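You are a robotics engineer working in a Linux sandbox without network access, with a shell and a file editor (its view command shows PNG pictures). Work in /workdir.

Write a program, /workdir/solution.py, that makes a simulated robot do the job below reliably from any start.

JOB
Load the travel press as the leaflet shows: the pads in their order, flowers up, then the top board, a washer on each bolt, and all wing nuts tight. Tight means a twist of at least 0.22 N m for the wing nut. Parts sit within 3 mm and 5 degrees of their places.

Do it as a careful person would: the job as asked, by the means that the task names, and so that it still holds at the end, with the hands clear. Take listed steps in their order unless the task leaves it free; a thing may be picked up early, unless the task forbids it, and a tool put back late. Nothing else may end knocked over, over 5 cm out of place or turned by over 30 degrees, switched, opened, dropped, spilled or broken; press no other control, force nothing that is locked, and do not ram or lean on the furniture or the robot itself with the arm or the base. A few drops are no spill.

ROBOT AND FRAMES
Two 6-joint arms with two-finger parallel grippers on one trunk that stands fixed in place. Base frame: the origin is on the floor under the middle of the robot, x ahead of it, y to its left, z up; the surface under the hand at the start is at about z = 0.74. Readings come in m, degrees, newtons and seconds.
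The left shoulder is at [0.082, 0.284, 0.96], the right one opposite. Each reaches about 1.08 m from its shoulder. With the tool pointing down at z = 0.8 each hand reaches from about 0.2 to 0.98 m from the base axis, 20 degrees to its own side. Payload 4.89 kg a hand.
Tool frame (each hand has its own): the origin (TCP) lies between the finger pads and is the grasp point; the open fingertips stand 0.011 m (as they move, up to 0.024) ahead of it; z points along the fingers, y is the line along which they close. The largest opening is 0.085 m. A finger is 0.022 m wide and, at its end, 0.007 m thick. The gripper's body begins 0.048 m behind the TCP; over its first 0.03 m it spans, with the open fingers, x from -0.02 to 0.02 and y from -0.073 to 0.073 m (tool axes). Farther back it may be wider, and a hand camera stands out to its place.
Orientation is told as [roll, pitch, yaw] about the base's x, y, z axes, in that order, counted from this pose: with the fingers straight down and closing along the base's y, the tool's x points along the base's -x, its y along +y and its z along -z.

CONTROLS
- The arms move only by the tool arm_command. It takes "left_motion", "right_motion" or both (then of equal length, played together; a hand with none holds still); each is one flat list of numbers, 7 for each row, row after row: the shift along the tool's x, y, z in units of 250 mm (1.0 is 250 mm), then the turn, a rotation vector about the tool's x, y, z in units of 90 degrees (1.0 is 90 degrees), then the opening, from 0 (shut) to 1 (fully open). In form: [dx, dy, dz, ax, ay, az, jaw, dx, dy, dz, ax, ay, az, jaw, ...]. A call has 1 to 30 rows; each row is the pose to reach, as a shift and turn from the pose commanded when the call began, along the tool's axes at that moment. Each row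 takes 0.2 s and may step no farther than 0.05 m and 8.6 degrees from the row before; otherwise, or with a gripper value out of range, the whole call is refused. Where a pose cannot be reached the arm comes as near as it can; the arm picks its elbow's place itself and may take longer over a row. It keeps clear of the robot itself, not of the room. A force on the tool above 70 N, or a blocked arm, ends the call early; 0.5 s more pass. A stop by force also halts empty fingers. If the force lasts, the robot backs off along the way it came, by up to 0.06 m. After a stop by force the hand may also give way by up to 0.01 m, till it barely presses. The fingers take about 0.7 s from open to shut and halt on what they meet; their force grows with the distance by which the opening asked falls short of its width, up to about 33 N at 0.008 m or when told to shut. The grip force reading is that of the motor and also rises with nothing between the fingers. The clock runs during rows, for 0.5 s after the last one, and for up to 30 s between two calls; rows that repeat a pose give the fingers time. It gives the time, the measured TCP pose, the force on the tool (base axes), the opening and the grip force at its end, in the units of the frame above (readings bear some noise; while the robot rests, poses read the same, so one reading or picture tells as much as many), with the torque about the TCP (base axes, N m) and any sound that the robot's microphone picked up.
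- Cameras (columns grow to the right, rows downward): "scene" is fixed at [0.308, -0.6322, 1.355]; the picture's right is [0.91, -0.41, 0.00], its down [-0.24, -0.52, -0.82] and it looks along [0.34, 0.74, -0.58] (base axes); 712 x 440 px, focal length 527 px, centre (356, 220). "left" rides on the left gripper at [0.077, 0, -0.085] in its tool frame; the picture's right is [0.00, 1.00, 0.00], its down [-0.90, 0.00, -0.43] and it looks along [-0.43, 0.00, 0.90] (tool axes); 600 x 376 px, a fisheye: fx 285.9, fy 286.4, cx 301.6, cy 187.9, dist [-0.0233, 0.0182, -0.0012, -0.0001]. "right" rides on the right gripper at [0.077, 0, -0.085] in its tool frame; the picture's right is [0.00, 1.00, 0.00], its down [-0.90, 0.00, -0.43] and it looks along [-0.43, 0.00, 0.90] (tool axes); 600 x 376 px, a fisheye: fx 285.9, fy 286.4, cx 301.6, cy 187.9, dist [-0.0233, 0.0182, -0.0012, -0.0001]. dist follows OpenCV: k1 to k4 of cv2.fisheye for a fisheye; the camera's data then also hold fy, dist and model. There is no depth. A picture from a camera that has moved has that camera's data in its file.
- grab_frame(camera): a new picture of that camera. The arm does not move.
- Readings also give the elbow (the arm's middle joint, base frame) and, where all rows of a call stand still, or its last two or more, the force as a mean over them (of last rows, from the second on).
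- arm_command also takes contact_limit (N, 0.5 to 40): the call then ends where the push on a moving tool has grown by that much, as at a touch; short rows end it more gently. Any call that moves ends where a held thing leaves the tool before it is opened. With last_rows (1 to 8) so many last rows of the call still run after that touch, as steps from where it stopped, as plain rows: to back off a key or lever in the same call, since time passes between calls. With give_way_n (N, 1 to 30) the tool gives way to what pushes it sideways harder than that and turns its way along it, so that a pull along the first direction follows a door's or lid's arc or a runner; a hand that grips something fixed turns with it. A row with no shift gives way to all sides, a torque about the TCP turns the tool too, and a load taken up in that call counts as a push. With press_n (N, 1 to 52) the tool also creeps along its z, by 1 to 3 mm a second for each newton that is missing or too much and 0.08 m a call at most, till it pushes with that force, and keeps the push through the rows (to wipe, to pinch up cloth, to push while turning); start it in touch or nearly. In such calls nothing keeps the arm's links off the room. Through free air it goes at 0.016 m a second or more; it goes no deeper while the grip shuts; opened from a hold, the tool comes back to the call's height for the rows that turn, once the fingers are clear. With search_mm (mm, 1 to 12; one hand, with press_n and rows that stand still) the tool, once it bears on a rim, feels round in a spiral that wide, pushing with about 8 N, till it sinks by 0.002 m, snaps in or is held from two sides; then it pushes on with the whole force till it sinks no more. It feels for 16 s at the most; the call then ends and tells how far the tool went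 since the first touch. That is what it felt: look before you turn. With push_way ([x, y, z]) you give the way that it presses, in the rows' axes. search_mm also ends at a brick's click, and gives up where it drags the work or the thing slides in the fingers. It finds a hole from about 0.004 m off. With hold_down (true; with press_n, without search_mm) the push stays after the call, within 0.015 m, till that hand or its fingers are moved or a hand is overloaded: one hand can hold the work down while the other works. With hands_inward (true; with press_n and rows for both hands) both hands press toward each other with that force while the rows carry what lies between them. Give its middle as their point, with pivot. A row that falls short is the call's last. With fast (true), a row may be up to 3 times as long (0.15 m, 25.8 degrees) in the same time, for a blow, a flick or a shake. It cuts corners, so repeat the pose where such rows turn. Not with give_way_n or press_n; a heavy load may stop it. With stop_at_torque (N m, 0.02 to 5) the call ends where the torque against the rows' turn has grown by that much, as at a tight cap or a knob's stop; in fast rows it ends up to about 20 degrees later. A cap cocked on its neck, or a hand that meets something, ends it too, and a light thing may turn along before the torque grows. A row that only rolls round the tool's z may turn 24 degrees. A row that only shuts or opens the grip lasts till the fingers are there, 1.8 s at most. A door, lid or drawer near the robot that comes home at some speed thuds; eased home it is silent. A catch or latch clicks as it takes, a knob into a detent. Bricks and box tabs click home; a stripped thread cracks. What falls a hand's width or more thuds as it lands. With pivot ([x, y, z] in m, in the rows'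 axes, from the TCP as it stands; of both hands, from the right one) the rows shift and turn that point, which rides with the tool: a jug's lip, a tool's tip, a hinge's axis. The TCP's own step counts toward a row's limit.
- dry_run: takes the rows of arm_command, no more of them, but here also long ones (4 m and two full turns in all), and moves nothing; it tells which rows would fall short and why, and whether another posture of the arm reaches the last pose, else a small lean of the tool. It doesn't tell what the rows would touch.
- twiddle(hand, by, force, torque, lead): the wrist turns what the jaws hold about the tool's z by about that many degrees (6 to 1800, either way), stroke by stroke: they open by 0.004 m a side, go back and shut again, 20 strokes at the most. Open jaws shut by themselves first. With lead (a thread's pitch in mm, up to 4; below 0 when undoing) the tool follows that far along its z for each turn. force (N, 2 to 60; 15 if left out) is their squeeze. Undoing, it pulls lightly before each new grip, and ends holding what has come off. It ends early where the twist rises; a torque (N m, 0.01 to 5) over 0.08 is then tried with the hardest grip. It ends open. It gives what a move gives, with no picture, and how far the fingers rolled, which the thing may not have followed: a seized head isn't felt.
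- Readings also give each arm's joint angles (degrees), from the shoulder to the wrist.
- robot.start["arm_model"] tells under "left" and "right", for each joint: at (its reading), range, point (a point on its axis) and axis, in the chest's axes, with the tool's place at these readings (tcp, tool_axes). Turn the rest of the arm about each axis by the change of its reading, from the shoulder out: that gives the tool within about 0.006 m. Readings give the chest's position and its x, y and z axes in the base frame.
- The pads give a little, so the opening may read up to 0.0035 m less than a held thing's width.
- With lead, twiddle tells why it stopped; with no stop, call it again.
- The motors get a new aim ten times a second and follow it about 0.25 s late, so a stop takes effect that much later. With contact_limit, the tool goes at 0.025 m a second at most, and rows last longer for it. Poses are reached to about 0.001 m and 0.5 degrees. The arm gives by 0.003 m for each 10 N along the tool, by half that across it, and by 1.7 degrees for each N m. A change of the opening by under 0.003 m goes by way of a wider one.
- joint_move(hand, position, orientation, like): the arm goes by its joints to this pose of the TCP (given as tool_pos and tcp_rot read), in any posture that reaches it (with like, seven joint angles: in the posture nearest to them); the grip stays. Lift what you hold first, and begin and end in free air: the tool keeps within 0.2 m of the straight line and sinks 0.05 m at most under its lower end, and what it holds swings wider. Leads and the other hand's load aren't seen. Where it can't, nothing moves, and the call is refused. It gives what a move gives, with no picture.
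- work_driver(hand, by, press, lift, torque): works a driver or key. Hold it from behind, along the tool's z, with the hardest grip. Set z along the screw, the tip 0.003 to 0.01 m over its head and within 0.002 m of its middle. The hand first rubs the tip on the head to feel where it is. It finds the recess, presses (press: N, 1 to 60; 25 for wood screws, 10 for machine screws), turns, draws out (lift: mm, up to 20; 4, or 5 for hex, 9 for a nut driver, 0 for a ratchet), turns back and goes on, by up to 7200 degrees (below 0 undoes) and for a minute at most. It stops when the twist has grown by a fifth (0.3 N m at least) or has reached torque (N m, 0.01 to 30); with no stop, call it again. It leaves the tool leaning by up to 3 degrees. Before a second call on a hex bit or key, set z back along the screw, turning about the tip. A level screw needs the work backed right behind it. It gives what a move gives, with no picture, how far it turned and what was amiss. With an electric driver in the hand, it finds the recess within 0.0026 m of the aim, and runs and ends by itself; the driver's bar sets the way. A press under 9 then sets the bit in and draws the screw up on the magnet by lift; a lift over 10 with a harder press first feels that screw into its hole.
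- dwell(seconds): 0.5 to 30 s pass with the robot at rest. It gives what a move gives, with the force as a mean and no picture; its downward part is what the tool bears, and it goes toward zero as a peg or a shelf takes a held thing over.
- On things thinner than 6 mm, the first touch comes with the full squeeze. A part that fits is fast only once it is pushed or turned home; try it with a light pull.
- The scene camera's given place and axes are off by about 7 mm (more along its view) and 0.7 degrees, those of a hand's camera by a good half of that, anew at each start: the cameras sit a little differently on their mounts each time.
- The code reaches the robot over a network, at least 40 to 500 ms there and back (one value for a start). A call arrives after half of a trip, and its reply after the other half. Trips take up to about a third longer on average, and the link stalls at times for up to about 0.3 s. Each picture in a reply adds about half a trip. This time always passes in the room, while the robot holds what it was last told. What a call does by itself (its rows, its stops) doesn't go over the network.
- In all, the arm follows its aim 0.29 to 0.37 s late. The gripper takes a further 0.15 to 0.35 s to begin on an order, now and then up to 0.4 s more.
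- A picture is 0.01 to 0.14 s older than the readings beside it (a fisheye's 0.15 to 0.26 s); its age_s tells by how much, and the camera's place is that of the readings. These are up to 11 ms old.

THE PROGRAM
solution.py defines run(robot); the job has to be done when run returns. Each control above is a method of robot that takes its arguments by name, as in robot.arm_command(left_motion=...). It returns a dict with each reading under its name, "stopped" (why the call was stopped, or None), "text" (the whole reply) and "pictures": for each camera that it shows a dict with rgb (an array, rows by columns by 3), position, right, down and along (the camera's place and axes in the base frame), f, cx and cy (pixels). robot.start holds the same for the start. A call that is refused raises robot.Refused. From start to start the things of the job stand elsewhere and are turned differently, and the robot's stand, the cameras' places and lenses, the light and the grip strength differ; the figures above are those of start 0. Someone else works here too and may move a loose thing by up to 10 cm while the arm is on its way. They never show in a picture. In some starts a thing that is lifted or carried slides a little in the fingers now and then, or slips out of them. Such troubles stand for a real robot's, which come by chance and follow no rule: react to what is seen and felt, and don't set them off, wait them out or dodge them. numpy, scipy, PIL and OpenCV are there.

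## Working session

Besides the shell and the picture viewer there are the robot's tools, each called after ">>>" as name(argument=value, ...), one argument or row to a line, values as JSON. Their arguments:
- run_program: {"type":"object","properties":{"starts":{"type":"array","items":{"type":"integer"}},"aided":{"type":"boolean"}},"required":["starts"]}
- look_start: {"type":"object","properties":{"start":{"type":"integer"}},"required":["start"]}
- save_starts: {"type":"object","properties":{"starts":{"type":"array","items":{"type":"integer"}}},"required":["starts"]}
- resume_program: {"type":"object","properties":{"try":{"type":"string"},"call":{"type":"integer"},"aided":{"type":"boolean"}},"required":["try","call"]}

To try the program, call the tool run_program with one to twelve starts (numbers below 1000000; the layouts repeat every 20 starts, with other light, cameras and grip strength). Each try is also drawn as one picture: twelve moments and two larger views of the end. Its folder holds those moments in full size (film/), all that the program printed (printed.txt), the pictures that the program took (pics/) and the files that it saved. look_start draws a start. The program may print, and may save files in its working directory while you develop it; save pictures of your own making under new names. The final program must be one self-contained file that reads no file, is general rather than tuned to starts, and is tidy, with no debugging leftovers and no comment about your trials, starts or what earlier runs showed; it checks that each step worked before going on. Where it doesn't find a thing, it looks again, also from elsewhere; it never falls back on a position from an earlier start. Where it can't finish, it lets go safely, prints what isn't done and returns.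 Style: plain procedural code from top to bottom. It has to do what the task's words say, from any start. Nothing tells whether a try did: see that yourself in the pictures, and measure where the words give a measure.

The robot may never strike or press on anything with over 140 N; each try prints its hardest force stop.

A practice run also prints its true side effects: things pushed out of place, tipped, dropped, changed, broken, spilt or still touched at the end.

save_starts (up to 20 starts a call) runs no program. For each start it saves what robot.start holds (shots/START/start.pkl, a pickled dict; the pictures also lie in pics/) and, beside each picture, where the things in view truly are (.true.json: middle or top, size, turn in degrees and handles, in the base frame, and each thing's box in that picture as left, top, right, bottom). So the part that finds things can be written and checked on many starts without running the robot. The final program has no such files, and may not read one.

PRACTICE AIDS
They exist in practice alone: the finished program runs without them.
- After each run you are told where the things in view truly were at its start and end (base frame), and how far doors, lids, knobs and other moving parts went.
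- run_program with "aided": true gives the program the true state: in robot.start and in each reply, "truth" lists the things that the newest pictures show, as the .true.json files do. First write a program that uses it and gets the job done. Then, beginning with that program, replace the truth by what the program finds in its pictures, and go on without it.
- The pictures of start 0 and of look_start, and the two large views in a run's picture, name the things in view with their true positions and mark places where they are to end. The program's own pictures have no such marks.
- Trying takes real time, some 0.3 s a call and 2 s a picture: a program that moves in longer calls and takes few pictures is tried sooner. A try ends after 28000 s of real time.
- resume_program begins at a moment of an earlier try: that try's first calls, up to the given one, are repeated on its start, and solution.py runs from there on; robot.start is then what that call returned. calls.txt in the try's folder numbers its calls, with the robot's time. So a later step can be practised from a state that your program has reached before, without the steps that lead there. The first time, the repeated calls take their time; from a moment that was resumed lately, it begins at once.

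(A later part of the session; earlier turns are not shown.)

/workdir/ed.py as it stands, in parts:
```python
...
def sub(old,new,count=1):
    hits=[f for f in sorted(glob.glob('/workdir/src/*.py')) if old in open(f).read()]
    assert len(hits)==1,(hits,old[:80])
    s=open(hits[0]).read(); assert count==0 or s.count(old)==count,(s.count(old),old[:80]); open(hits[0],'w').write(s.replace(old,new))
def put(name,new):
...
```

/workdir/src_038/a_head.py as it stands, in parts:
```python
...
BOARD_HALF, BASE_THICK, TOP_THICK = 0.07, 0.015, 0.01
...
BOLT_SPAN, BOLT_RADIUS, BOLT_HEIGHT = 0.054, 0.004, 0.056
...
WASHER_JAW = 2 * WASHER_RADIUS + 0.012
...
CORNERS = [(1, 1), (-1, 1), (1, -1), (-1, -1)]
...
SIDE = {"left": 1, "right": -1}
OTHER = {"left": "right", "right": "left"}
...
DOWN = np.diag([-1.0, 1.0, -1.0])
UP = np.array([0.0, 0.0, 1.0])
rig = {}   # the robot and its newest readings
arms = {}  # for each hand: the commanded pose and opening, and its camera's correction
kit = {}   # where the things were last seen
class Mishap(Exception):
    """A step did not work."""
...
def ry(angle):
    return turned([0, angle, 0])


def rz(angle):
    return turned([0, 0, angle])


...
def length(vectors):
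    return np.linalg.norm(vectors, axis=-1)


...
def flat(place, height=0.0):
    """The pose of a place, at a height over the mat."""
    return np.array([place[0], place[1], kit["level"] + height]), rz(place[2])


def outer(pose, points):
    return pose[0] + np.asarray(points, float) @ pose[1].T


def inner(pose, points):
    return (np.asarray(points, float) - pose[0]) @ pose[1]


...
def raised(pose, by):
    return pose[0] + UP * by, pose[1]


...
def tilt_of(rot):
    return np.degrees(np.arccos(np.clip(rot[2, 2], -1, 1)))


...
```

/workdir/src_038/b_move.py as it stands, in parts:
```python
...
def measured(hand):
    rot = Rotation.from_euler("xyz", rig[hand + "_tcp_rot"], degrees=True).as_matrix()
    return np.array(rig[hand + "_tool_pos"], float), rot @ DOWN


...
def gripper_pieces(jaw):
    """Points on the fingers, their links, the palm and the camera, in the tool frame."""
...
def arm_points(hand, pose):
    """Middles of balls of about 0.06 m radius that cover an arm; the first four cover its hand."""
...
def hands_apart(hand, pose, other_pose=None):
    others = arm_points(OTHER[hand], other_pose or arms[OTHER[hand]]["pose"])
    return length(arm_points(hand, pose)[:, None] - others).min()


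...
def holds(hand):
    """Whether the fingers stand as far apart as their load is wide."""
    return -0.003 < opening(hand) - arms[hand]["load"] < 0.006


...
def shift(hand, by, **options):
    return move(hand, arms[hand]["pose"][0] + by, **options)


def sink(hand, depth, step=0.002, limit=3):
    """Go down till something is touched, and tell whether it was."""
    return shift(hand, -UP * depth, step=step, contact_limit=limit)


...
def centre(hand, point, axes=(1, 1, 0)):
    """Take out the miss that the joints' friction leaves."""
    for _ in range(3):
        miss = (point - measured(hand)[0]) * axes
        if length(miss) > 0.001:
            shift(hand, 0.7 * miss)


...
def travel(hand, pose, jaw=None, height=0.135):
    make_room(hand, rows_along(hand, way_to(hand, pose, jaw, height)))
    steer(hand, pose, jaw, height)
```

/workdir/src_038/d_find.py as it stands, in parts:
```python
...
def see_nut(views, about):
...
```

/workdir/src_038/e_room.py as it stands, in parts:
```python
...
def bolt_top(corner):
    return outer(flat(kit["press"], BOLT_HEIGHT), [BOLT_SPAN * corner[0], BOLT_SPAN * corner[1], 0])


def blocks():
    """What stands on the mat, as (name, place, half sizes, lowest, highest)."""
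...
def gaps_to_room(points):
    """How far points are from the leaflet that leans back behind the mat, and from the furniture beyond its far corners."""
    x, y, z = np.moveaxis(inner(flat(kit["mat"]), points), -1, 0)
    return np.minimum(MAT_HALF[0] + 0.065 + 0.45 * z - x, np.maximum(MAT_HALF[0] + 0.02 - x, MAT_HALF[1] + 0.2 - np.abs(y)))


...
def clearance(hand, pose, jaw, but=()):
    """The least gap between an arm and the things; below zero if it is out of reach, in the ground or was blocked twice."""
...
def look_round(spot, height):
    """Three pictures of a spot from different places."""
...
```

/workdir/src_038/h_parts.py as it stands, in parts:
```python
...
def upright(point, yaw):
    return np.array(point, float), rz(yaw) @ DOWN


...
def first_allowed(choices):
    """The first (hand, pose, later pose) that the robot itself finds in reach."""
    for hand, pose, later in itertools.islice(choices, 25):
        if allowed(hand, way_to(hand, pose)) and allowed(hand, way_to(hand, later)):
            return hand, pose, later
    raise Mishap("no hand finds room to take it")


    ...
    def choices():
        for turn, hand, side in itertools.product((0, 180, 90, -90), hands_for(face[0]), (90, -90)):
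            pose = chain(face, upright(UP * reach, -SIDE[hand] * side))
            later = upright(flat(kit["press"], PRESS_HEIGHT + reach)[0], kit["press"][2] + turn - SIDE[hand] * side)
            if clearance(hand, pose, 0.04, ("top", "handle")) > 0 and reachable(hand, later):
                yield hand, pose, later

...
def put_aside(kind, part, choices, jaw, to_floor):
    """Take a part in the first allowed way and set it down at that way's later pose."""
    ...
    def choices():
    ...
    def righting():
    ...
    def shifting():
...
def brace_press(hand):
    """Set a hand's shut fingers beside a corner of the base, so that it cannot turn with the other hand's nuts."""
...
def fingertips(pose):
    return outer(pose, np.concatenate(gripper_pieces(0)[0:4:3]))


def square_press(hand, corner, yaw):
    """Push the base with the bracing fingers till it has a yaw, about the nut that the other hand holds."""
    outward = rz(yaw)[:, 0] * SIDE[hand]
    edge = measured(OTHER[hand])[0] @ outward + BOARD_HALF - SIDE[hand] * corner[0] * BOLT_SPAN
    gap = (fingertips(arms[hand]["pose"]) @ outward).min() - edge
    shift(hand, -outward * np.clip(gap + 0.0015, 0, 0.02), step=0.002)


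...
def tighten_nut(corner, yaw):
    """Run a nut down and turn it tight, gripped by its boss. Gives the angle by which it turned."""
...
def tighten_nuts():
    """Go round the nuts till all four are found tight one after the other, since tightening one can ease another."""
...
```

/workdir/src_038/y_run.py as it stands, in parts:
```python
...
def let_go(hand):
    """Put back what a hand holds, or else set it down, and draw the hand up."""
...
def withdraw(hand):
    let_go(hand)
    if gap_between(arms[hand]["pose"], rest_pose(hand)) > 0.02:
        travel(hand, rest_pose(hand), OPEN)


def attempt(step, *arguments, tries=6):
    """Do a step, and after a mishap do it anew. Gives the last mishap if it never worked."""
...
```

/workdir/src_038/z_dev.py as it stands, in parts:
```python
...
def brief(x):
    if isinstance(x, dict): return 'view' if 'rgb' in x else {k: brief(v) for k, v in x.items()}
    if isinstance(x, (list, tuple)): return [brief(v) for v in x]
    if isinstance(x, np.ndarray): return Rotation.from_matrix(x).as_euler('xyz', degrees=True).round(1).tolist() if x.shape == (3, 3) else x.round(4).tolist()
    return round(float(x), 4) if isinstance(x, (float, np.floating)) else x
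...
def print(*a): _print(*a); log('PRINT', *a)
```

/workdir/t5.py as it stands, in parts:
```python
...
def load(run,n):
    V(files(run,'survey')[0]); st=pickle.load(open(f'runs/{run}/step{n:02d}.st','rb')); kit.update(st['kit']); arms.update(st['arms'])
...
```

View /workdir/v/z.png

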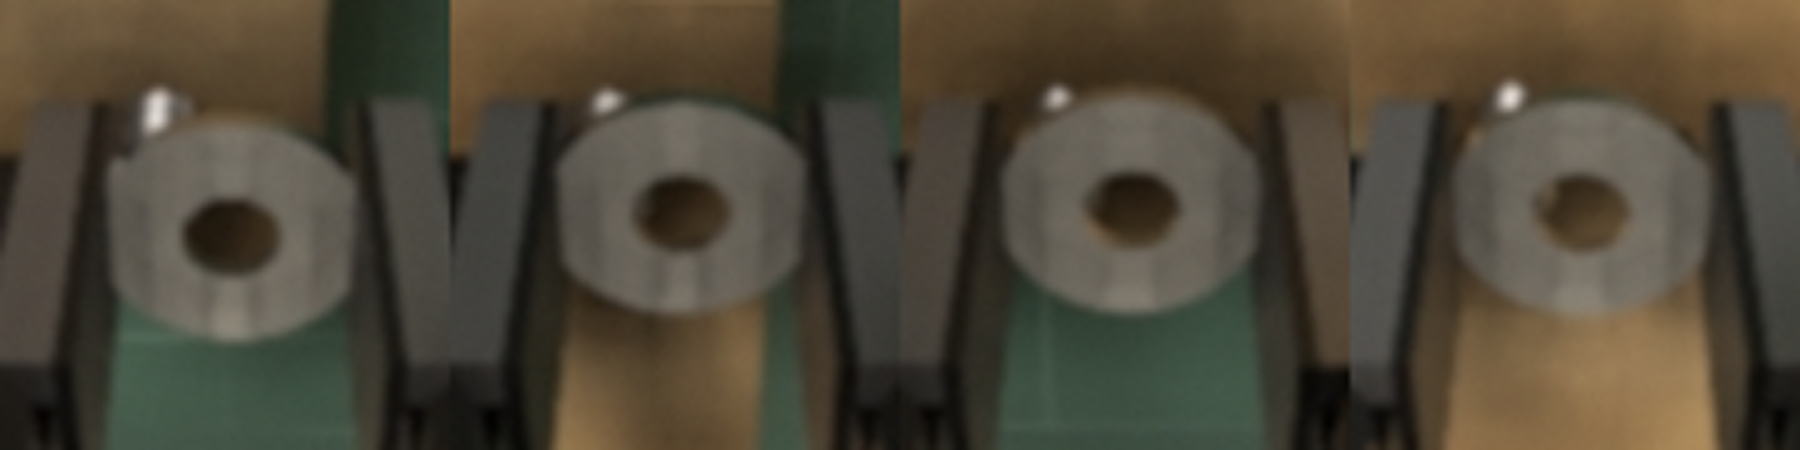

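```bash
cd /workdir; cat off.py; cat > e60.py <<'E'
exec(open('t5.py').read().split("if __name__")[0])
load('030_start118',16); print(kit['mat'],kit['press'],kit['stands'])
for press in ((.502,-.03,0),(.507,-.025,-4),(.507,-.025,-7),(.51,-.024,-10)):
    kit['press']=np.array(press); hand='left'; side=1; P=flat(kit['press']); outward=P[1][:,0]
    working = [upright(bolt_top((x, -side)) + UP * 0.02, yaw) for x in (1, -1) for yaw in (-90, 0, 90)]
    print(press)
    for (lean, roll), swing in itertools.product(((48, 90), (48, -90), (36, 0), (30, 0),(20,0),(30,90),(30,-90)), (30,45, 60, 75)):
        rot = rz(kit["press"][2] - 90 * side - swing) @ ry(-lean) @ rz(roll * side) @ DOWN
        tips = fingertips((0, rot))
        spot = outer(P, [side * BOARD_HALF, side * BOLT_SPAN, 0.002 - tips[:, 2].min()])
        pose = spot - tips[np.argmin(tips @ outward)] * [1, 1, 0] + outward * 0.007, rot
        names=set(b[0] for b in blocks())
        if clearance(hand,pose,0,('wings',))>-0.004: print('  ',lean,roll,swing,{n:round(1000*clearance(hand,pose,0,tuple(names-{n}))) for n in sorted(names|{'room'})}, round(min(hands_apart(hand, pose, other) for other in working),3))
E
python e60.py; grep -h "leaflet\|leaf" runs/030_start118/log.txt | grep -o "leaf\[[^ ]*" | head -2;  grep -h -o "leaf\[[^ ]*" runs/030_start106/log.txt | head -1;  grep -h "brace_press/sink l" runs/030_start1{06,18}/log.txt | cut -c1-150
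```

```text
# offline harness
import glob,pickle,time,sys
src=''.join(open(f).read() for f in sorted(glob.glob('/workdir/src/[a-y]_*.py')))
exec(compile(src,'sol','exec'))
np.set_printoptions(precision=2,suppress=True,linewidth=200)
kit.update(level=.749,started=[],blocked=[])
for h in SIDE: arms[h]=dict(lens=np.zeros(6),doubt=np.zeros(3),jaw=OPEN)
def files(run,tag): return sorted(glob.glob(f'/workdir/runs/{run}/s*_{tag}.pkl'))
def V(f):
    d=pickle.load(open(f,'rb')); rig.update(d['r'])
    if 'kit' in d: kit.update(d['kit']); arms.update(d['arms'])
    else:
        for h in SIDE: arms[h]['pose']=measured(h)
    v=make_view(d['pic'],d['cam'] if d['cam']!='scene' else None); v['truth']=d['truth']; v['file']=f; v['tool']=measured(d['cam']) if d['cam']!='scene' else None; return v
def TP(v,name): return [np.array([*t['centre'][:2],t['yaw']+90]) for t in v['truth'] if name in t['name']]
def mm(e,per=90): return np.array([e[0]*1000,e[1]*1000,wrap(e[2],per)])
def draw(v,outlines,centre=None,half=100,out=400,image=None):
    P=[project(v,o[0]) for o in outlines]
    c=P[0].mean(0) if centre is None else project(v,centre); s=out/2/half
    im=cv2.warpAffine(np.clip(v['image'] if image is None else image,0,255).astype(np.uint8),np.array([[s,0,out/2-s*c[0]],[0,s,out/2-s*c[1]]]),(out,out),flags=cv2.INTER_CUBIC)
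    if im.ndim==2: im=cv2.cvtColor(im,cv2.COLOR_GRAY2RGB)
    for p,col in zip(P,[(255,0,0),(0,255,255),(255,255,0),(255,0,255)]*9):
        for q in p: cv2.circle(im,tuple(np.round((q-c)*s+out/2).astype(int).tolist()),1,col,-1)
    return im
def sheet(ims,cols,name='v/a.png',labels=None):
    ims=[np.ascontiguousarray(i) for i in ims]
    for i,l in zip(ims,labels or []): cv2.putText(i,str(l),(2,11),0,.38,(255,255,0),1)
    while len(ims)%cols: ims.append(ims[0]*0)
    cv2.imwrite(name,np.vstack([np.hstack(ims[i:i+cols]) for i in range(0,len(ims),cols)])[...,::-1])
[ 0.5  -0.03  0.04] [ 0.5  -0.03  0.3 ] {'green': array([0.58, 0.15, 3.06]), 'yellow': array([ 0.42,  0.3 , -3.96]), 'pink': array([0.58, 0.3 , 2.07]), 'blue': array([ 0.42,  0.15, -1.96]), 'white': array([ 0.58, -0.36,  3.97])}
(0.502, -0.03, 0)
   48 90 30 {'bolt': 18, 'nut': 61, 'press': 7, 'rail': -3, 'room': 61, 'stand': 5, 'strip': 61} 0.157
   48 -90 30 {'bolt': 18, 'nut': 29, 'press': 7, 'rail': -3, 'room': 29, 'stand': 5, 'strip': 29} 0.157
   36 0 30 {'bolt': 16, 'nut': 64, 'press': 4, 'rail': 4, 'room': 64, 'stand': 20, 'strip': 64} 0.146
   36 0 45 {'bolt': 18, 'nut': 35, 'press': 6, 'rail': 10, 'room': 35, 'stand': 23, 'strip': 35} 0.143
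   36 0 60 {'bolt': 12, 'nut': 12, 'press': 7, 'rail': 10, 'room': 12, 'stand': 12, 'strip': 12} 0.139
   36 0 75 {'bolt': 0, 'nut': 0, 'press': 0, 'rail': 0, 'room': 0, 'stand': 0, 'strip': 0} 0.133
   30 0 30 {'bolt': 15, 'nut': 72, 'press': 4, 'rail': 14, 'room': 72, 'stand': 24, 'strip': 72} 0.136
   30 0 45 {'bolt': 16, 'nut': 45, 'press': 5, 'rail': 14, 'room': 45, 'stand': 25, 'strip': 45} 0.133
   30 0 60 {'bolt': 19, 'nut': 25, 'press': 7, 'rail': 14, 'room': 25, 'stand': 25, 'strip': 25} 0.129
   30 0 75 {'bolt': 14, 'nut': 14, 'press': 7, 'rail': 14, 'room': 14, 'stand': 14, 'strip': 14} 0.123
   20 0 30 {'bolt': 9, 'nut': 85, 'press': 3, 'rail': 18, 'room': 85, 'stand': 30, 'strip': 85} 0.119
   20 0 45 {'bolt': 12, 'nut': 60, 'press': 4, 'rail': 17, 'room': 60, 'stand': 30, 'strip': 60} 0.116
   20 0 60 {'bolt': 15, 'nut': 43, 'press': 5, 'rail': 18, 'room': 43, 'stand': 35, 'strip': 43} 0.112
   20 0 75 {'bolt': 19, 'nut': 35, 'press': 7, 'rail': 19, 'room': 35, 'stand': 35, 'strip': 35} 0.107
   30 90 30 {'bolt': 11, 'nut': 92, 'press': 5, 'rail': 11, 'room': 92, 'stand': 17, 'strip': 92} 0.134
   30 90 45 {'bolt': 12, 'nut': 75, 'press': 6, 'rail': 7, 'room': 75, 'stand': 22, 'strip': 75} 0.131
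   30 90 60 {'bolt': 13, 'nut': 64, 'press': 6, 'rail': 7, 'room': 64, 'stand': 39, 'strip': 64} 0.126
   30 90 75 {'bolt': 15, 'nut': 58, 'press': 5, 'rail': 7, 'room': 58, 'stand': 58, 'strip': 58} 0.12
   30 -90 30 {'bolt': 11, 'nut': 51, 'press': 5, 'rail': 11, 'room': 51, 'stand': 17, 'strip': 51} 0.134
   30 -90 45 {'bolt': 12, 'nut': 55, 'press': 6, 'rail': 7, 'room': 55, 'stand': 22, 'strip': 55} 0.131
   30 -90 60 {'bolt': 13, 'nut': 64, 'press': 6, 'rail': 7, 'room': 64, 'stand': 39, 'strip': 64} 0.126
   30 -90 75 {'bolt': 15, 'nut': 58, 'press': 5, 'rail': 7, 'room': 58, 'stand': 58, 'strip': 58} 0.116
(0.507, -0.025, -4)
   48 90 30 {'bolt': 18, 'nut': 41, 'press': 7, 'rail': -4, 'room': 41, 'stand': 15, 'strip': 41} 0.158
   48 -90 30 {'bolt': 17, 'nut': 17, 'press': 7, 'rail': -4, 'room': 17, 'stand': 15, 'strip': 17} 0.158
   36 0 30 {'bolt': 16, 'nut': 48, 'press': 4, 'rail': 4, 'room': 48, 'stand': 21, 'strip': 48} 0.148
   36 0 45 {'bolt': 18, 'nut': 19, 'press': 6, 'rail': 5, 'room': 19, 'stand': 19, 'strip': 19} 0.145
   36 0 60 {'bolt': -1, 'nut': -1, 'press': -1, 'rail': -1, 'room': -1, 'stand': -1, 'strip': -1} 0.141
   30 0 30 {'bolt': 15, 'nut': 55, 'press': 4, 'rail': 8, 'room': 55, 'stand': 24, 'strip': 55} 0.138
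   30 0 45 {'bolt': 16, 'nut': 31, 'press': 5, 'rail': 8, 'room': 31, 'stand': 28, 'strip': 31} 0.135
   30 0 60 {'bolt': 12, 'nut': 12, 'press': 7, 'rail': 8, 'room': 12, 'stand': 12, 'strip': 12} 0.131
   30 0 75 {'bolt': 4, 'nut': 4, 'press': 4, 'rail': 4, 'room': 4, 'stand': 4, 'strip': 4} 0.126
   20 0 30 {'bolt': 9, 'nut': 69, 'press': 3, 'rail': 13, 'room': 69, 'stand': 30, 'strip': 69} 0.12
   20 0 45 {'bolt': 12, 'nut': 46, 'press': 4, 'rail': 13, 'room': 46, 'stand': 32, 'strip': 46} 0.118
   20 0 60 {'bolt': 15, 'nut': 31, 'press': 5, 'rail': 13, 'room': 31, 'stand': 31, 'strip': 31} 0.115
   20 0 75 {'bolt': 19, 'nut': 26, 'press': 7, 'rail': 16, 'room': 26, 'stand': 26, 'strip': 26} 0.11
   30 90 30 {'bolt': 11, 'nut': 78, 'press': 5, 'rail': 6, 'room': 78, 'stand': 17, 'strip': 78} 0.136
   30 90 45 {'bolt': 12, 'nut': 63, 'press': 6, 'rail': 4, 'room': 63, 'stand': 31, 'strip': 63} 0.133
   30 90 60 {'bolt': 13, 'nut': 54, 'press': 6, 'rail': 4, 'room': 54, 'stand': 48, 'strip': 54} 0.129
   30 90 75 {'bolt': 15, 'nut': 48, 'press': 5, 'rail': 4, 'room': 48, 'stand': 48, 'strip': 48} 0.123
   30 -90 30 {'bolt': 11, 'nut': 43, 'press': 5, 'rail': 6, 'room': 43, 'stand': 17, 'strip': 43} 0.136
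   30 -90 45 {'bolt': 12, 'nut': 49, 'press': 6, 'rail': 4, 'room': 49, 'stand': 31, 'strip': 49} 0.133
   30 -90 60 {'bolt': 13, 'nut': 54, 'press': 6, 'rail': 4, 'room': 54, 'stand': 48, 'strip': 54} 0.129
   30 -90 75 {'bolt': 15, 'nut': 48, 'press': 5, 'rail': 4, 'room': 48, 'stand': 48, 'strip': 48} 0.116
(0.507, -0.025, -7)
   36 0 30 {'bolt': 16, 'nut': 40, 'press': 4, 'rail': 5, 'room': 40, 'stand': 25, 'strip': 40} 0.149
   36 0 45 {'bolt': 12, 'nut': 12, 'press': 6, 'rail': 5, 'room': 12, 'stand': 12, 'strip': 12} 0.147
   30 0 30 {'bolt': 15, 'nut': 47, 'press': 4, 'rail': 8, 'room': 47, 'stand': 29, 'strip': 47} 0.139
   30 0 45 {'bolt': 16, 'nut': 24, 'press': 5, 'rail': 8, 'room': 24, 'stand': 24, 'strip': 24} 0.137
   30 0 60 {'bolt': 7, 'nut': 7, 'press': 7, 'rail': 7, 'room': 7, 'stand': 7, 'strip': 7} 0.133
   30 0 75 {'bolt': 2, 'nut': 2, 'press': 2, 'rail': 2, 'room': 2, 'stand': 2, 'strip': 2} 0.128
   20 0 30 {'bolt': 9, 'nut': 61, 'press': 3, 'rail': 13, 'room': 61, 'stand': 34, 'strip': 61} 0.122
   20 0 45 {'bolt': 12, 'nut': 40, 'press': 4, 'rail': 13, 'room': 40, 'stand': 36, 'strip': 40} 0.12
   20 0 60 {'bolt': 15, 'nut': 27, 'press': 5, 'rail': 13, 'room': 27, 'stand': 27, 'strip': 27} 0.117
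   20 0 75 {'bolt': 19, 'nut': 23, 'press': 7, 'rail': 15, 'room': 23, 'stand': 23, 'strip': 23} 0.112
   30 90 30 {'bolt': 11, 'nut': 72, 'press': 5, 'rail': 4, 'room': 72, 'stand': 23, 'strip': 72} 0.137
   30 90 45 {'bolt': 12, 'nut': 58, 'press': 6, 'rail': 2, 'room': 58, 'stand': 38, 'strip': 58} 0.135
   30 90 60 {'bolt': 13, 'nut': 51, 'press': 6, 'rail': 2, 'room': 51, 'stand': 51, 'strip': 51} 0.131
   30 90 75 {'bolt': 15, 'nut': 45, 'press': 5, 'rail': 4, 'room': 45, 'stand': 45, 'strip': 45} 0.125
   30 -90 30 {'bolt': 11, 'nut': 41, 'press': 5, 'rail': 4, 'room': 41, 'stand': 23, 'strip': 41} 0.137
   30 -90 45 {'bolt': 12, 'nut': 48, 'press': 6, 'rail': 2, 'room': 48, 'stand': 38, 'strip': 48} 0.135
   30 -90 60 {'bolt': 13, 'nut': 51, 'press': 6, 'rail': 2, 'room': 51, 'stand': 51, 'strip': 51} 0.131
   30 -90 75 {'bolt': 15, 'nut': 45, 'press': 5, 'rail': 4, 'room': 45, 'stand': 45, 'strip': 45} 0.116
(0.51, -0.024, -10)
   36 0 30 {'bolt': 16, 'nut': 29, 'press': 4, 'rail': 5, 'room': 29, 'stand': 25, 'strip': 29} 0.151
   36 0 45 {'bolt': 2, 'nut': 2, 'press': 2, 'rail': 2, 'room': 2, 'stand': 2, 'strip': 2} 0.149
   30 0 30 {'bolt': 15, 'nut': 37, 'press': 4, 'rail': 8, 'room': 37, 'stand': 30, 'strip': 37} 0.141
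   30 0 45 {'bolt': 15, 'nut': 15, 'press': 5, 'rail': 8, 'room': 15, 'stand': 15, 'strip': 15} 0.139
   30 0 60 {'bolt': 0, 'nut': 0, 'press': 0, 'rail': 0, 'room': 0, 'stand': 0, 'strip': 0} 0.135
   30 0 75 {'bolt': -3, 'nut': -3, 'press': -3, 'rail': -3, 'room': -3, 'stand': -3, 'strip': -3} 0.13
   20 0 30 {'bolt': 9, 'nut': 51, 'press': 3, 'rail': 13, 'room': 51, 'stand': 36, 'strip': 51} 0.124
   20 0 45 {'bolt': 12, 'nut': 31, 'press': 4, 'rail': 13, 'room': 31, 'stand': 31, 'strip': 31} 0.122
   20 0 60 {'bolt': 15, 'nut': 20, 'press': 5, 'rail': 13, 'room': 20, 'stand': 20, 'strip': 20} 0.119
   20 0 75 {'bolt': 19, 'nut': 19, 'press': 7, 'rail': 13, 'room': 19, 'stand': 19, 'strip': 19} 0.114
   30 90 30 {'bolt': 11, 'nut': 63, 'press': 5, 'rail': 1, 'room': 63, 'stand': 30, 'strip': 63} 0.139
   30 90 45 {'bolt': 12, 'nut': 51, 'press': 6, 'rail': 1, 'room': 51, 'stand': 45, 'strip': 51} 0.137
   30 90 60 {'bolt': 13, 'nut': 44, 'press': 6, 'rail': 1, 'room': 44, 'stand': 44, 'strip': 44} 0.133
   30 90 75 {'bolt': 15, 'nut': 39, 'press': 5, 'rail': 2, 'room': 39, 'stand': 39, 'strip': 39} 0.127
   30 -90 30 {'bolt': 11, 'nut': 37, 'press': 5, 'rail': 1, 'room': 37, 'stand': 30, 'strip': 37} 0.139
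   30 -90 45 {'bolt': 12, 'nut': 45, 'press': 6, 'rail': 1, 'room': 45, 'stand': 45, 'strip': 45} 0.137
   30 -90 60 {'bolt': 13, 'nut': 44, 'press': 6, 'rail': 1, 'room': 44, 'stand': 44, 'strip': 44} 0.133
   30 -90 75 {'bolt': 15, 'nut': 39, 'press': 5, 'rail': 2, 'room': 39, 'stand': 39, 'strip': 39} 0.116
leaf[781,6,873]-90,0
leaf[863,-53,873]-81,0
789 1754.3 tighten_nuts/tighten_nut/brace_press/sink l [654.8,80.9,776.0] [-0.3,-36.0,-139.2] [0.1,-0.1,0.0] T -0.04 o 0.0 31.7  
916 2030.0 tighten_nuts/tighten_nut/brace_press/sink l [655.5,76.4,776.5] [-0.2,-36.2,-140.4] [-0.1,-1.2,-0.3] T 0.0 o 0.0 31.3  
802 1434.7 tighten_nuts/tighten_nut/brace_press/sink l [601.3,36.0,776.9] [0.0,-35.8,-136.4] [0.1,0.0,0.5] T 0.02 o 0.2 14.4  
930 1658.7 tighten_nuts/tighten_nut/brace_press/sink l [605.5,34.2,776.7] [-0.2,-36.1,-137.3] [-0.3,-0.9,0.1] T 0.02 o 0.1 15.6  
```

```bash
cd /workdir; cat > e61.py <<'E'
exec(open('t5.py').read().split("if __name__")[0])
def dense(jaw):
    out=[]
    for p in gripper_pieces(jaw):
        i=np.random.RandomState(0).randint(0,len(p),(4000,2)); w=np.random.RandomState(1).rand(4000,1); out+=[p,p[i[:,0]]*w+p[i[:,1]]*(1-w)]
    return np.concatenate(out)
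G=dense(0)
for run,offs in (('030_start118',((0,0,0),(.005,.005,-4),(.008,.006,-10))),('037_start120',((0,0,0),)),('037_start133',((0,0,0),))):
  load(run,16); p0=kit['mat'].copy()
  for off in offs:
    kit['press']=p0+off; hand='left'; side=1; P=flat(kit['press']); outward=P[1][:,0]
    working = [upright(bolt_top((x, -side)) + UP * 0.02, yaw) for x in (1, -1) for yaw in (-90, 0, 90)]
    print(run,off)
    for lean in (36,33,30):
      o=[]
      for swing in (30,37,45):
        rot = rz(kit["press"][2] - 90 * side - swing) @ ry(-lean) @ DOWN
        tips = fingertips((0, rot))
        spot = outer(P, [side * BOARD_HALF, side * BOLT_SPAN, 0.002 - tips[:, 2].min()])
        pose = spot - tips[np.argmin(tips @ outward)] * [1, 1, 0] + outward * 0.007, rot
        names=set(b[0] for b in blocks())
        q=inner(P,outer(pose,G)); r=length(q[:,:2]-.054)-.0195
        q2=q-[.0085,0,0]; r2=length(q2[:,:2]-.054)-.0195
        top=(np.abs(q2[:,:2])-.07).max(1)[(q2[:,2]>.035)&(q2[:,2]<.045)].min()
        o.append(f"{lean}/{swing} "+' '.join(f"{n} {1000*clearance(hand,pose,0,tuple(names-{n})):.0f}" for n in ('room','rail','press'))+f" wing {r[q[:,2]<.069].min()*1000:.0f}/{r2[(q[:,2]<.069)&(q[:,2]>.055)].min()*1000:.0f} top {top*1000:.0f} ap {min(hands_apart(hand, pose, other) for other in working):.3f}")
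      print('  ',' | '.join(o))
E
python e61.py; python - <<'E'
import glob,json,numpy as np
for s in (206,208,210):
    al=sorted(glob.glob(f'/workdir/runs/038_start{s}/pics/*.json'),key=lambda f:int(f.split('/')[-1].split('_')[0]))[3:]
    print(s,' '.join(f"{i+1}{f[-10:-5].strip('_')[0]}({p[0]*1000:.0f},{p[1]*1000:.0f})" for i,f in enumerate(al) for p in [json.load(open(f))['position']] if i>62 and .96<p[2]<.9675))
E
```

```text
030_start118 (0, 0, 0)
   36/30 room 64 rail 4 press 4 wing 1/6 top 1 ap 0.146 | 36/37 room 50 rail 4 press 5 wing 2/8 top 3 ap 0.145 | 36/45 room 34 rail 10 press 6 wing 3/9 top 5 ap 0.143
   33/30 room 67 rail 11 press 4 wing 1/4 top 1 ap 0.141 | 33/37 room 54 rail 11 press 5 wing 2/6 top 2 ap 0.140 | 33/45 room 40 rail 12 press 5 wing 3/7 top 5 ap 0.138
   30/30 room 71 rail 14 press 4 wing 1/2 top -0 ap 0.136 | 30/37 room 58 rail 14 press 4 wing 2/3 top 2 ap 0.135 | 30/45 room 44 rail 13 press 5 wing 3/5 top 4 ap 0.133
030_start118 (0.005, 0.005, -4)
   36/30 room 47 rail 4 press 4 wing 1/6 top 1 ap 0.148 | 36/37 room 34 rail 5 press 5 wing 2/8 top 3 ap 0.147 | 36/45 room 19 rail 5 press 6 wing 3/9 top 5 ap 0.145
   33/30 room 51 rail 7 press 4 wing 1/4 top 1 ap 0.143 | 33/37 room 38 rail 7 press 5 wing 2/6 top 2 ap 0.142 | 33/45 room 24 rail 7 press 5 wing 3/7 top 5 ap 0.140
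   30/30 room 55 rail 8 press 4 wing 1/2 top -0 ap 0.138 | 30/37 room 42 rail 8 press 4 wing 2/3 top 2 ap 0.137 | 30/45 room 30 rail 8 press 5 wing 3/5 top 4 ap 0.135
030_start118 (0.008, 0.006, -10)
   36/30 room 28 rail 5 press 4 wing 1/6 top 1 ap 0.151 | 36/37 room 14 rail 5 press 5 wing 2/8 top 3 ap 0.150 | 36/45 room 2 rail 2 press 2 wing 3/9 top 5 ap 0.149
   33/30 room 32 rail 7 press 4 wing 1/4 top 1 ap 0.146 | 33/37 room 20 rail 7 press 5 wing 2/6 top 2 ap 0.145 | 33/45 room 8 rail 7 press 5 wing 3/7 top 5 ap 0.144
   30/30 room 36 rail 8 press 4 wing 1/2 top -0 ap 0.141 | 30/37 room 25 rail 8 press 4 wing 2/3 top 2 ap 0.140 | 30/45 room 14 rail 8 press 5 wing 3/5 top 4 ap 0.139
037_start120 (0, 0, 0)
   36/30 room 64 rail 4 press 4 wing 1/6 top 1 ap 0.146 | 36/37 room 50 rail 4 press 5 wing 2/8 top 3 ap 0.145 | 36/45 room 34 rail 10 press 6 wing 3/9 top 5 ap 0.143
   33/30 room 67 rail 11 press 4 wing 1/4 top 1 ap 0.141 | 33/37 room 54 rail 11 press 5 wing 2/6 top 2 ap 0.140 | 33/45 room 40 rail 12 press 5 wing 3/7 top 5 ap 0.138
   30/30 room 71 rail 14 press 4 wing 1/2 top -0 ap 0.136 | 30/37 room 58 rail 14 press 4 wing 2/3 top 2 ap 0.135 | 30/45 room 44 rail 13 press 5 wing 3/5 top 4 ap 0.133
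037_start133 (0, 0, 0)
   36/30 room 64 rail 4 press 4 wing 1/6 top 1 ap 0.147 | 36/37 room 50 rail 4 press 5 wing 2/8 top 3 ap 0.144 | 36/45 room 34 rail 10 press 6 wing 3/9 top 5 ap 0.139
   33/30 room 67 rail 11 press 4 wing 1/4 top 1 ap 0.142 | 33/37 room 54 rail 11 press 5 wing 2/6 top 2 ap 0.139 | 33/45 room 40 rail 12 press 5 wing 3/7 top 5 ap 0.135
   30/30 room 71 rail 14 press 4 wing 1/2 top -0 ap 0.137 | 30/37 room 58 rail 14 press 4 wing 2/3 top 2 ap 0.134 | 30/45 room 44 rail 13 press 5 wing 3/5 top 4 ap 0.130
206 64r(604,75) 70r(498,77) 76l(606,-34) 77l(552,22) 82r(495,-32) 85l(607,70) 86l(501,74) 89l(624,73) 90l(517,86) 92r(603,-37) 93r(499,-15) 95l(628,64) 96l(522,92) 99l(633,68) 100l(525,89) 103l(634,66) 104l(528,92) 107l(634,65) 108l(530,96) 111l(634,63) 112l(534,100)
208 64r(658,74) 70r(550,75) 82r(652,-39) 87l(599,19) 100r(544,-33) 103l(656,69) 104l(550,75) 106r(648,-34) 107r(542,-19) 109l(660,75) 110l(551,87) 112r(652,-34) 113r(547,-23) 115l(667,72) 116l(558,86)
210 65r(708,125) 71l(601,136) 77r(693,18) 83r(587,32) 86l(708,121) 87l(602,135) 89r(697,20) 90r(590,36) 92l(714,126) 93l(607,142) 95r(695,19) 96r(588,36) 98l(718,124) 99l(609,144) 101r(696,20)
```

```bash
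cd /workdir; python - <<'E'
from ed import sub,put
sub("low = floor + (0.0005 if lying else 0.003)","low = floor + (0.001 if lying else 0.003)")
sub("itertools.islice(righting(), 10), shifting()), jaw, lying)","itertools.islice(righting(), 10), shifting()), jaw)")
sub("def put_aside(kind, part, choices, jaw, to_floor):","def put_aside(kind, part, choices, jaw, to_floor=False):")
sub("lambda pose: WASHER_JAW, True)","lambda pose: WASHER_JAW, to_floor=True)")
sub("(36, 0), (30, 0)), (45, 60, 75)):","(36, 0), (30, 0)), (45, 38, 60, 75)):")
sub('''("wings",)) > 0.004 and''','''("wings",)) > 0.003 and''')
sub("""    _, pose, _ = first_allowed(choices())
    travel(hand, raised(pose, 0.07), 0.0)
""","""    def wrist_room(choice):
        return min(0.09, gaps_to_room(arm_points(hand, choice[1])[4:12]).min())

    _, pose, _ = first_allowed(sorted(choices(), key=wrist_room, reverse=True))
    travel(hand, raised(pose, 0.07), 0.0)
""")
sub("twists={}, tried","turns=[], twists={}, tried")
sub("""    kit["stands"] = {name: place""","""    kit["square"] = kit["press"][2]
    kit["stands"] = {name: place""")
put("square_press",'''def square_press(hand, corner):
    """Push the base back to its first yaw with the bracing fingers, about the nut that the other hand holds."""
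    outward = rz(kit["square"])[:, 0] * SIDE[hand]
    edge = measured(OTHER[hand])[0] @ outward + BOARD_HALF - SIDE[hand] * corner[0] * BOLT_SPAN
    gap = (fingertips(arms[hand]["pose"]) @ outward).min() - edge
    shift(hand, -outward * np.clip(gap + 0.0015, 0, 0.02), step=0.002)
''')
sub("square_press(OTHER[hand], corner, yaw)","square_press(OTHER[hand], corner)")
sub("def tighten_nut(corner, yaw):","def tighten_nut(corner):")
put("tighten_nuts",'''def tighten_nuts():
    """Go round the nuts till all four are found tight one after the other, since tightening one can ease another."""
    turns, count = kit["turns"], len(CORNERS)
    while len(turns) < count or max(turns[-count:]) > 16:
        if len(turns) == 6 * count:
            raise Mishap("the nuts do not stay tight")
        turns.append(tighten_nut(CORNERS[len(turns) % count]))
''')
E
cat > x_p3.py <<'E'
_run=run
def run(robot):
    global LAST
    LAST=1; _run(robot); LAST=99
    m=tuple(np.round(kit['mat'][:2]*100).astype(int).tolist()); print('mat',m)
    if m==(55,2): return
    if m==(50,-3):
        attempt(lay_pad,'green'); withdraw('right'); kit['started']=list(CORNERS); p0=kit['mat'].copy()
        for off in ((.005,.005,-4),(.005,.005,-6),(.008,.006,-10)):
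            kit['press']=p0+off
            if off[2]>-8:
                P=flat(kit['press']); outward=P[1][:,0]
                rot = rz(kit["press"][2] - 135) @ ry(-36) @ DOWN
                tips = fingertips((0, rot)); spot = outer(P, [BOARD_HALF, BOLT_SPAN, 0.002 - tips[:, 2].min()])
                pose = spot - tips[np.argmin(tips @ outward)] * [1, 1, 0] + outward * 0.007, rot
                travel('left', raised(pose, 0.07), 0.0); centre('left',pose[0]); t=sink('left',.07,.005,4)
                print('old',off,t,brief(measured('left')[0]-pose[0]),rig['left_force'],rig['left_ft_torque']); shift('left',UP*.1)
            try: brace_press('left'); print('new',off,rig['left_tool_pos'],rig['left_tcp_rot'])
            except Mishap as e: print('new',off,e)
            let_go('left')
        return
    T=[t for t in robot.start['truth'] if 'wing' in t['name'] and t['centre'][2]<.7485]
    about=np.array(T[0]['centre'])
    for _ in range(3):
        s,nut=see_nut(look_round(about,.16),about)
        print('nut',round(s,2),brief(nut[0]),round(tilt_of(nut[1])))
        if tilt_of(nut[1])<8 or s<.38: break
        try: stand_nut(nut); about=kit['nuts'].pop(0)
        except Mishap as e: print(e); [let_go(h) for h in SIDE]
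_sn=stand_nut
def stand_nut(nut):
    for k in ('nuts','washers'): kit[k]=[s for s in kit[k] if length((s-nut[0])[:2])>.025]
    _sn(nut)
E
python mk.py extra=x_p3.py; tail -25 src/h_parts.py
```

```text
1930 lines
unused: ['__doc__']
    grasp(hand, 2 * BOSS_RADIUS)
    square_press(OTHER[hand], corner)
    for _ in range(40):
        stroke = lean_and_yaw(hand, arms[hand]["pose"])[3] - heading + 70
        if stroke < 5:
            take_anew(hand, 2 * BOSS_RADIUS)
            roll += 180
        elif turn_hand(hand, stroke, 2 if corner in kit["twists"] else 12, stop_at_torque=0.18) and feels_tight(hand):
            angle = heading + roll - lean_and_yaw(hand, measured(hand))[3]
            kit["twists"][corner] = rig[hand + "_ft_torque"][2]
            release(hand, 0.02)
            shift(hand, UP * 0.03, step=0.015)
            return angle
    raise Mishap("a nut does not get tight")


def tighten_nuts():
    """Go round the nuts till all four are found tight one after the other, since tightening one can ease another."""
    turns, count = kit["turns"], len(CORNERS)
    while len(turns) < count or max(turns[-count:]) > 16:
        if len(turns) == 6 * count:
            raise Mishap("the nuts do not stay tight")
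        turns.append(tighten_nut(CORNERS[len(turns) % count]))
```

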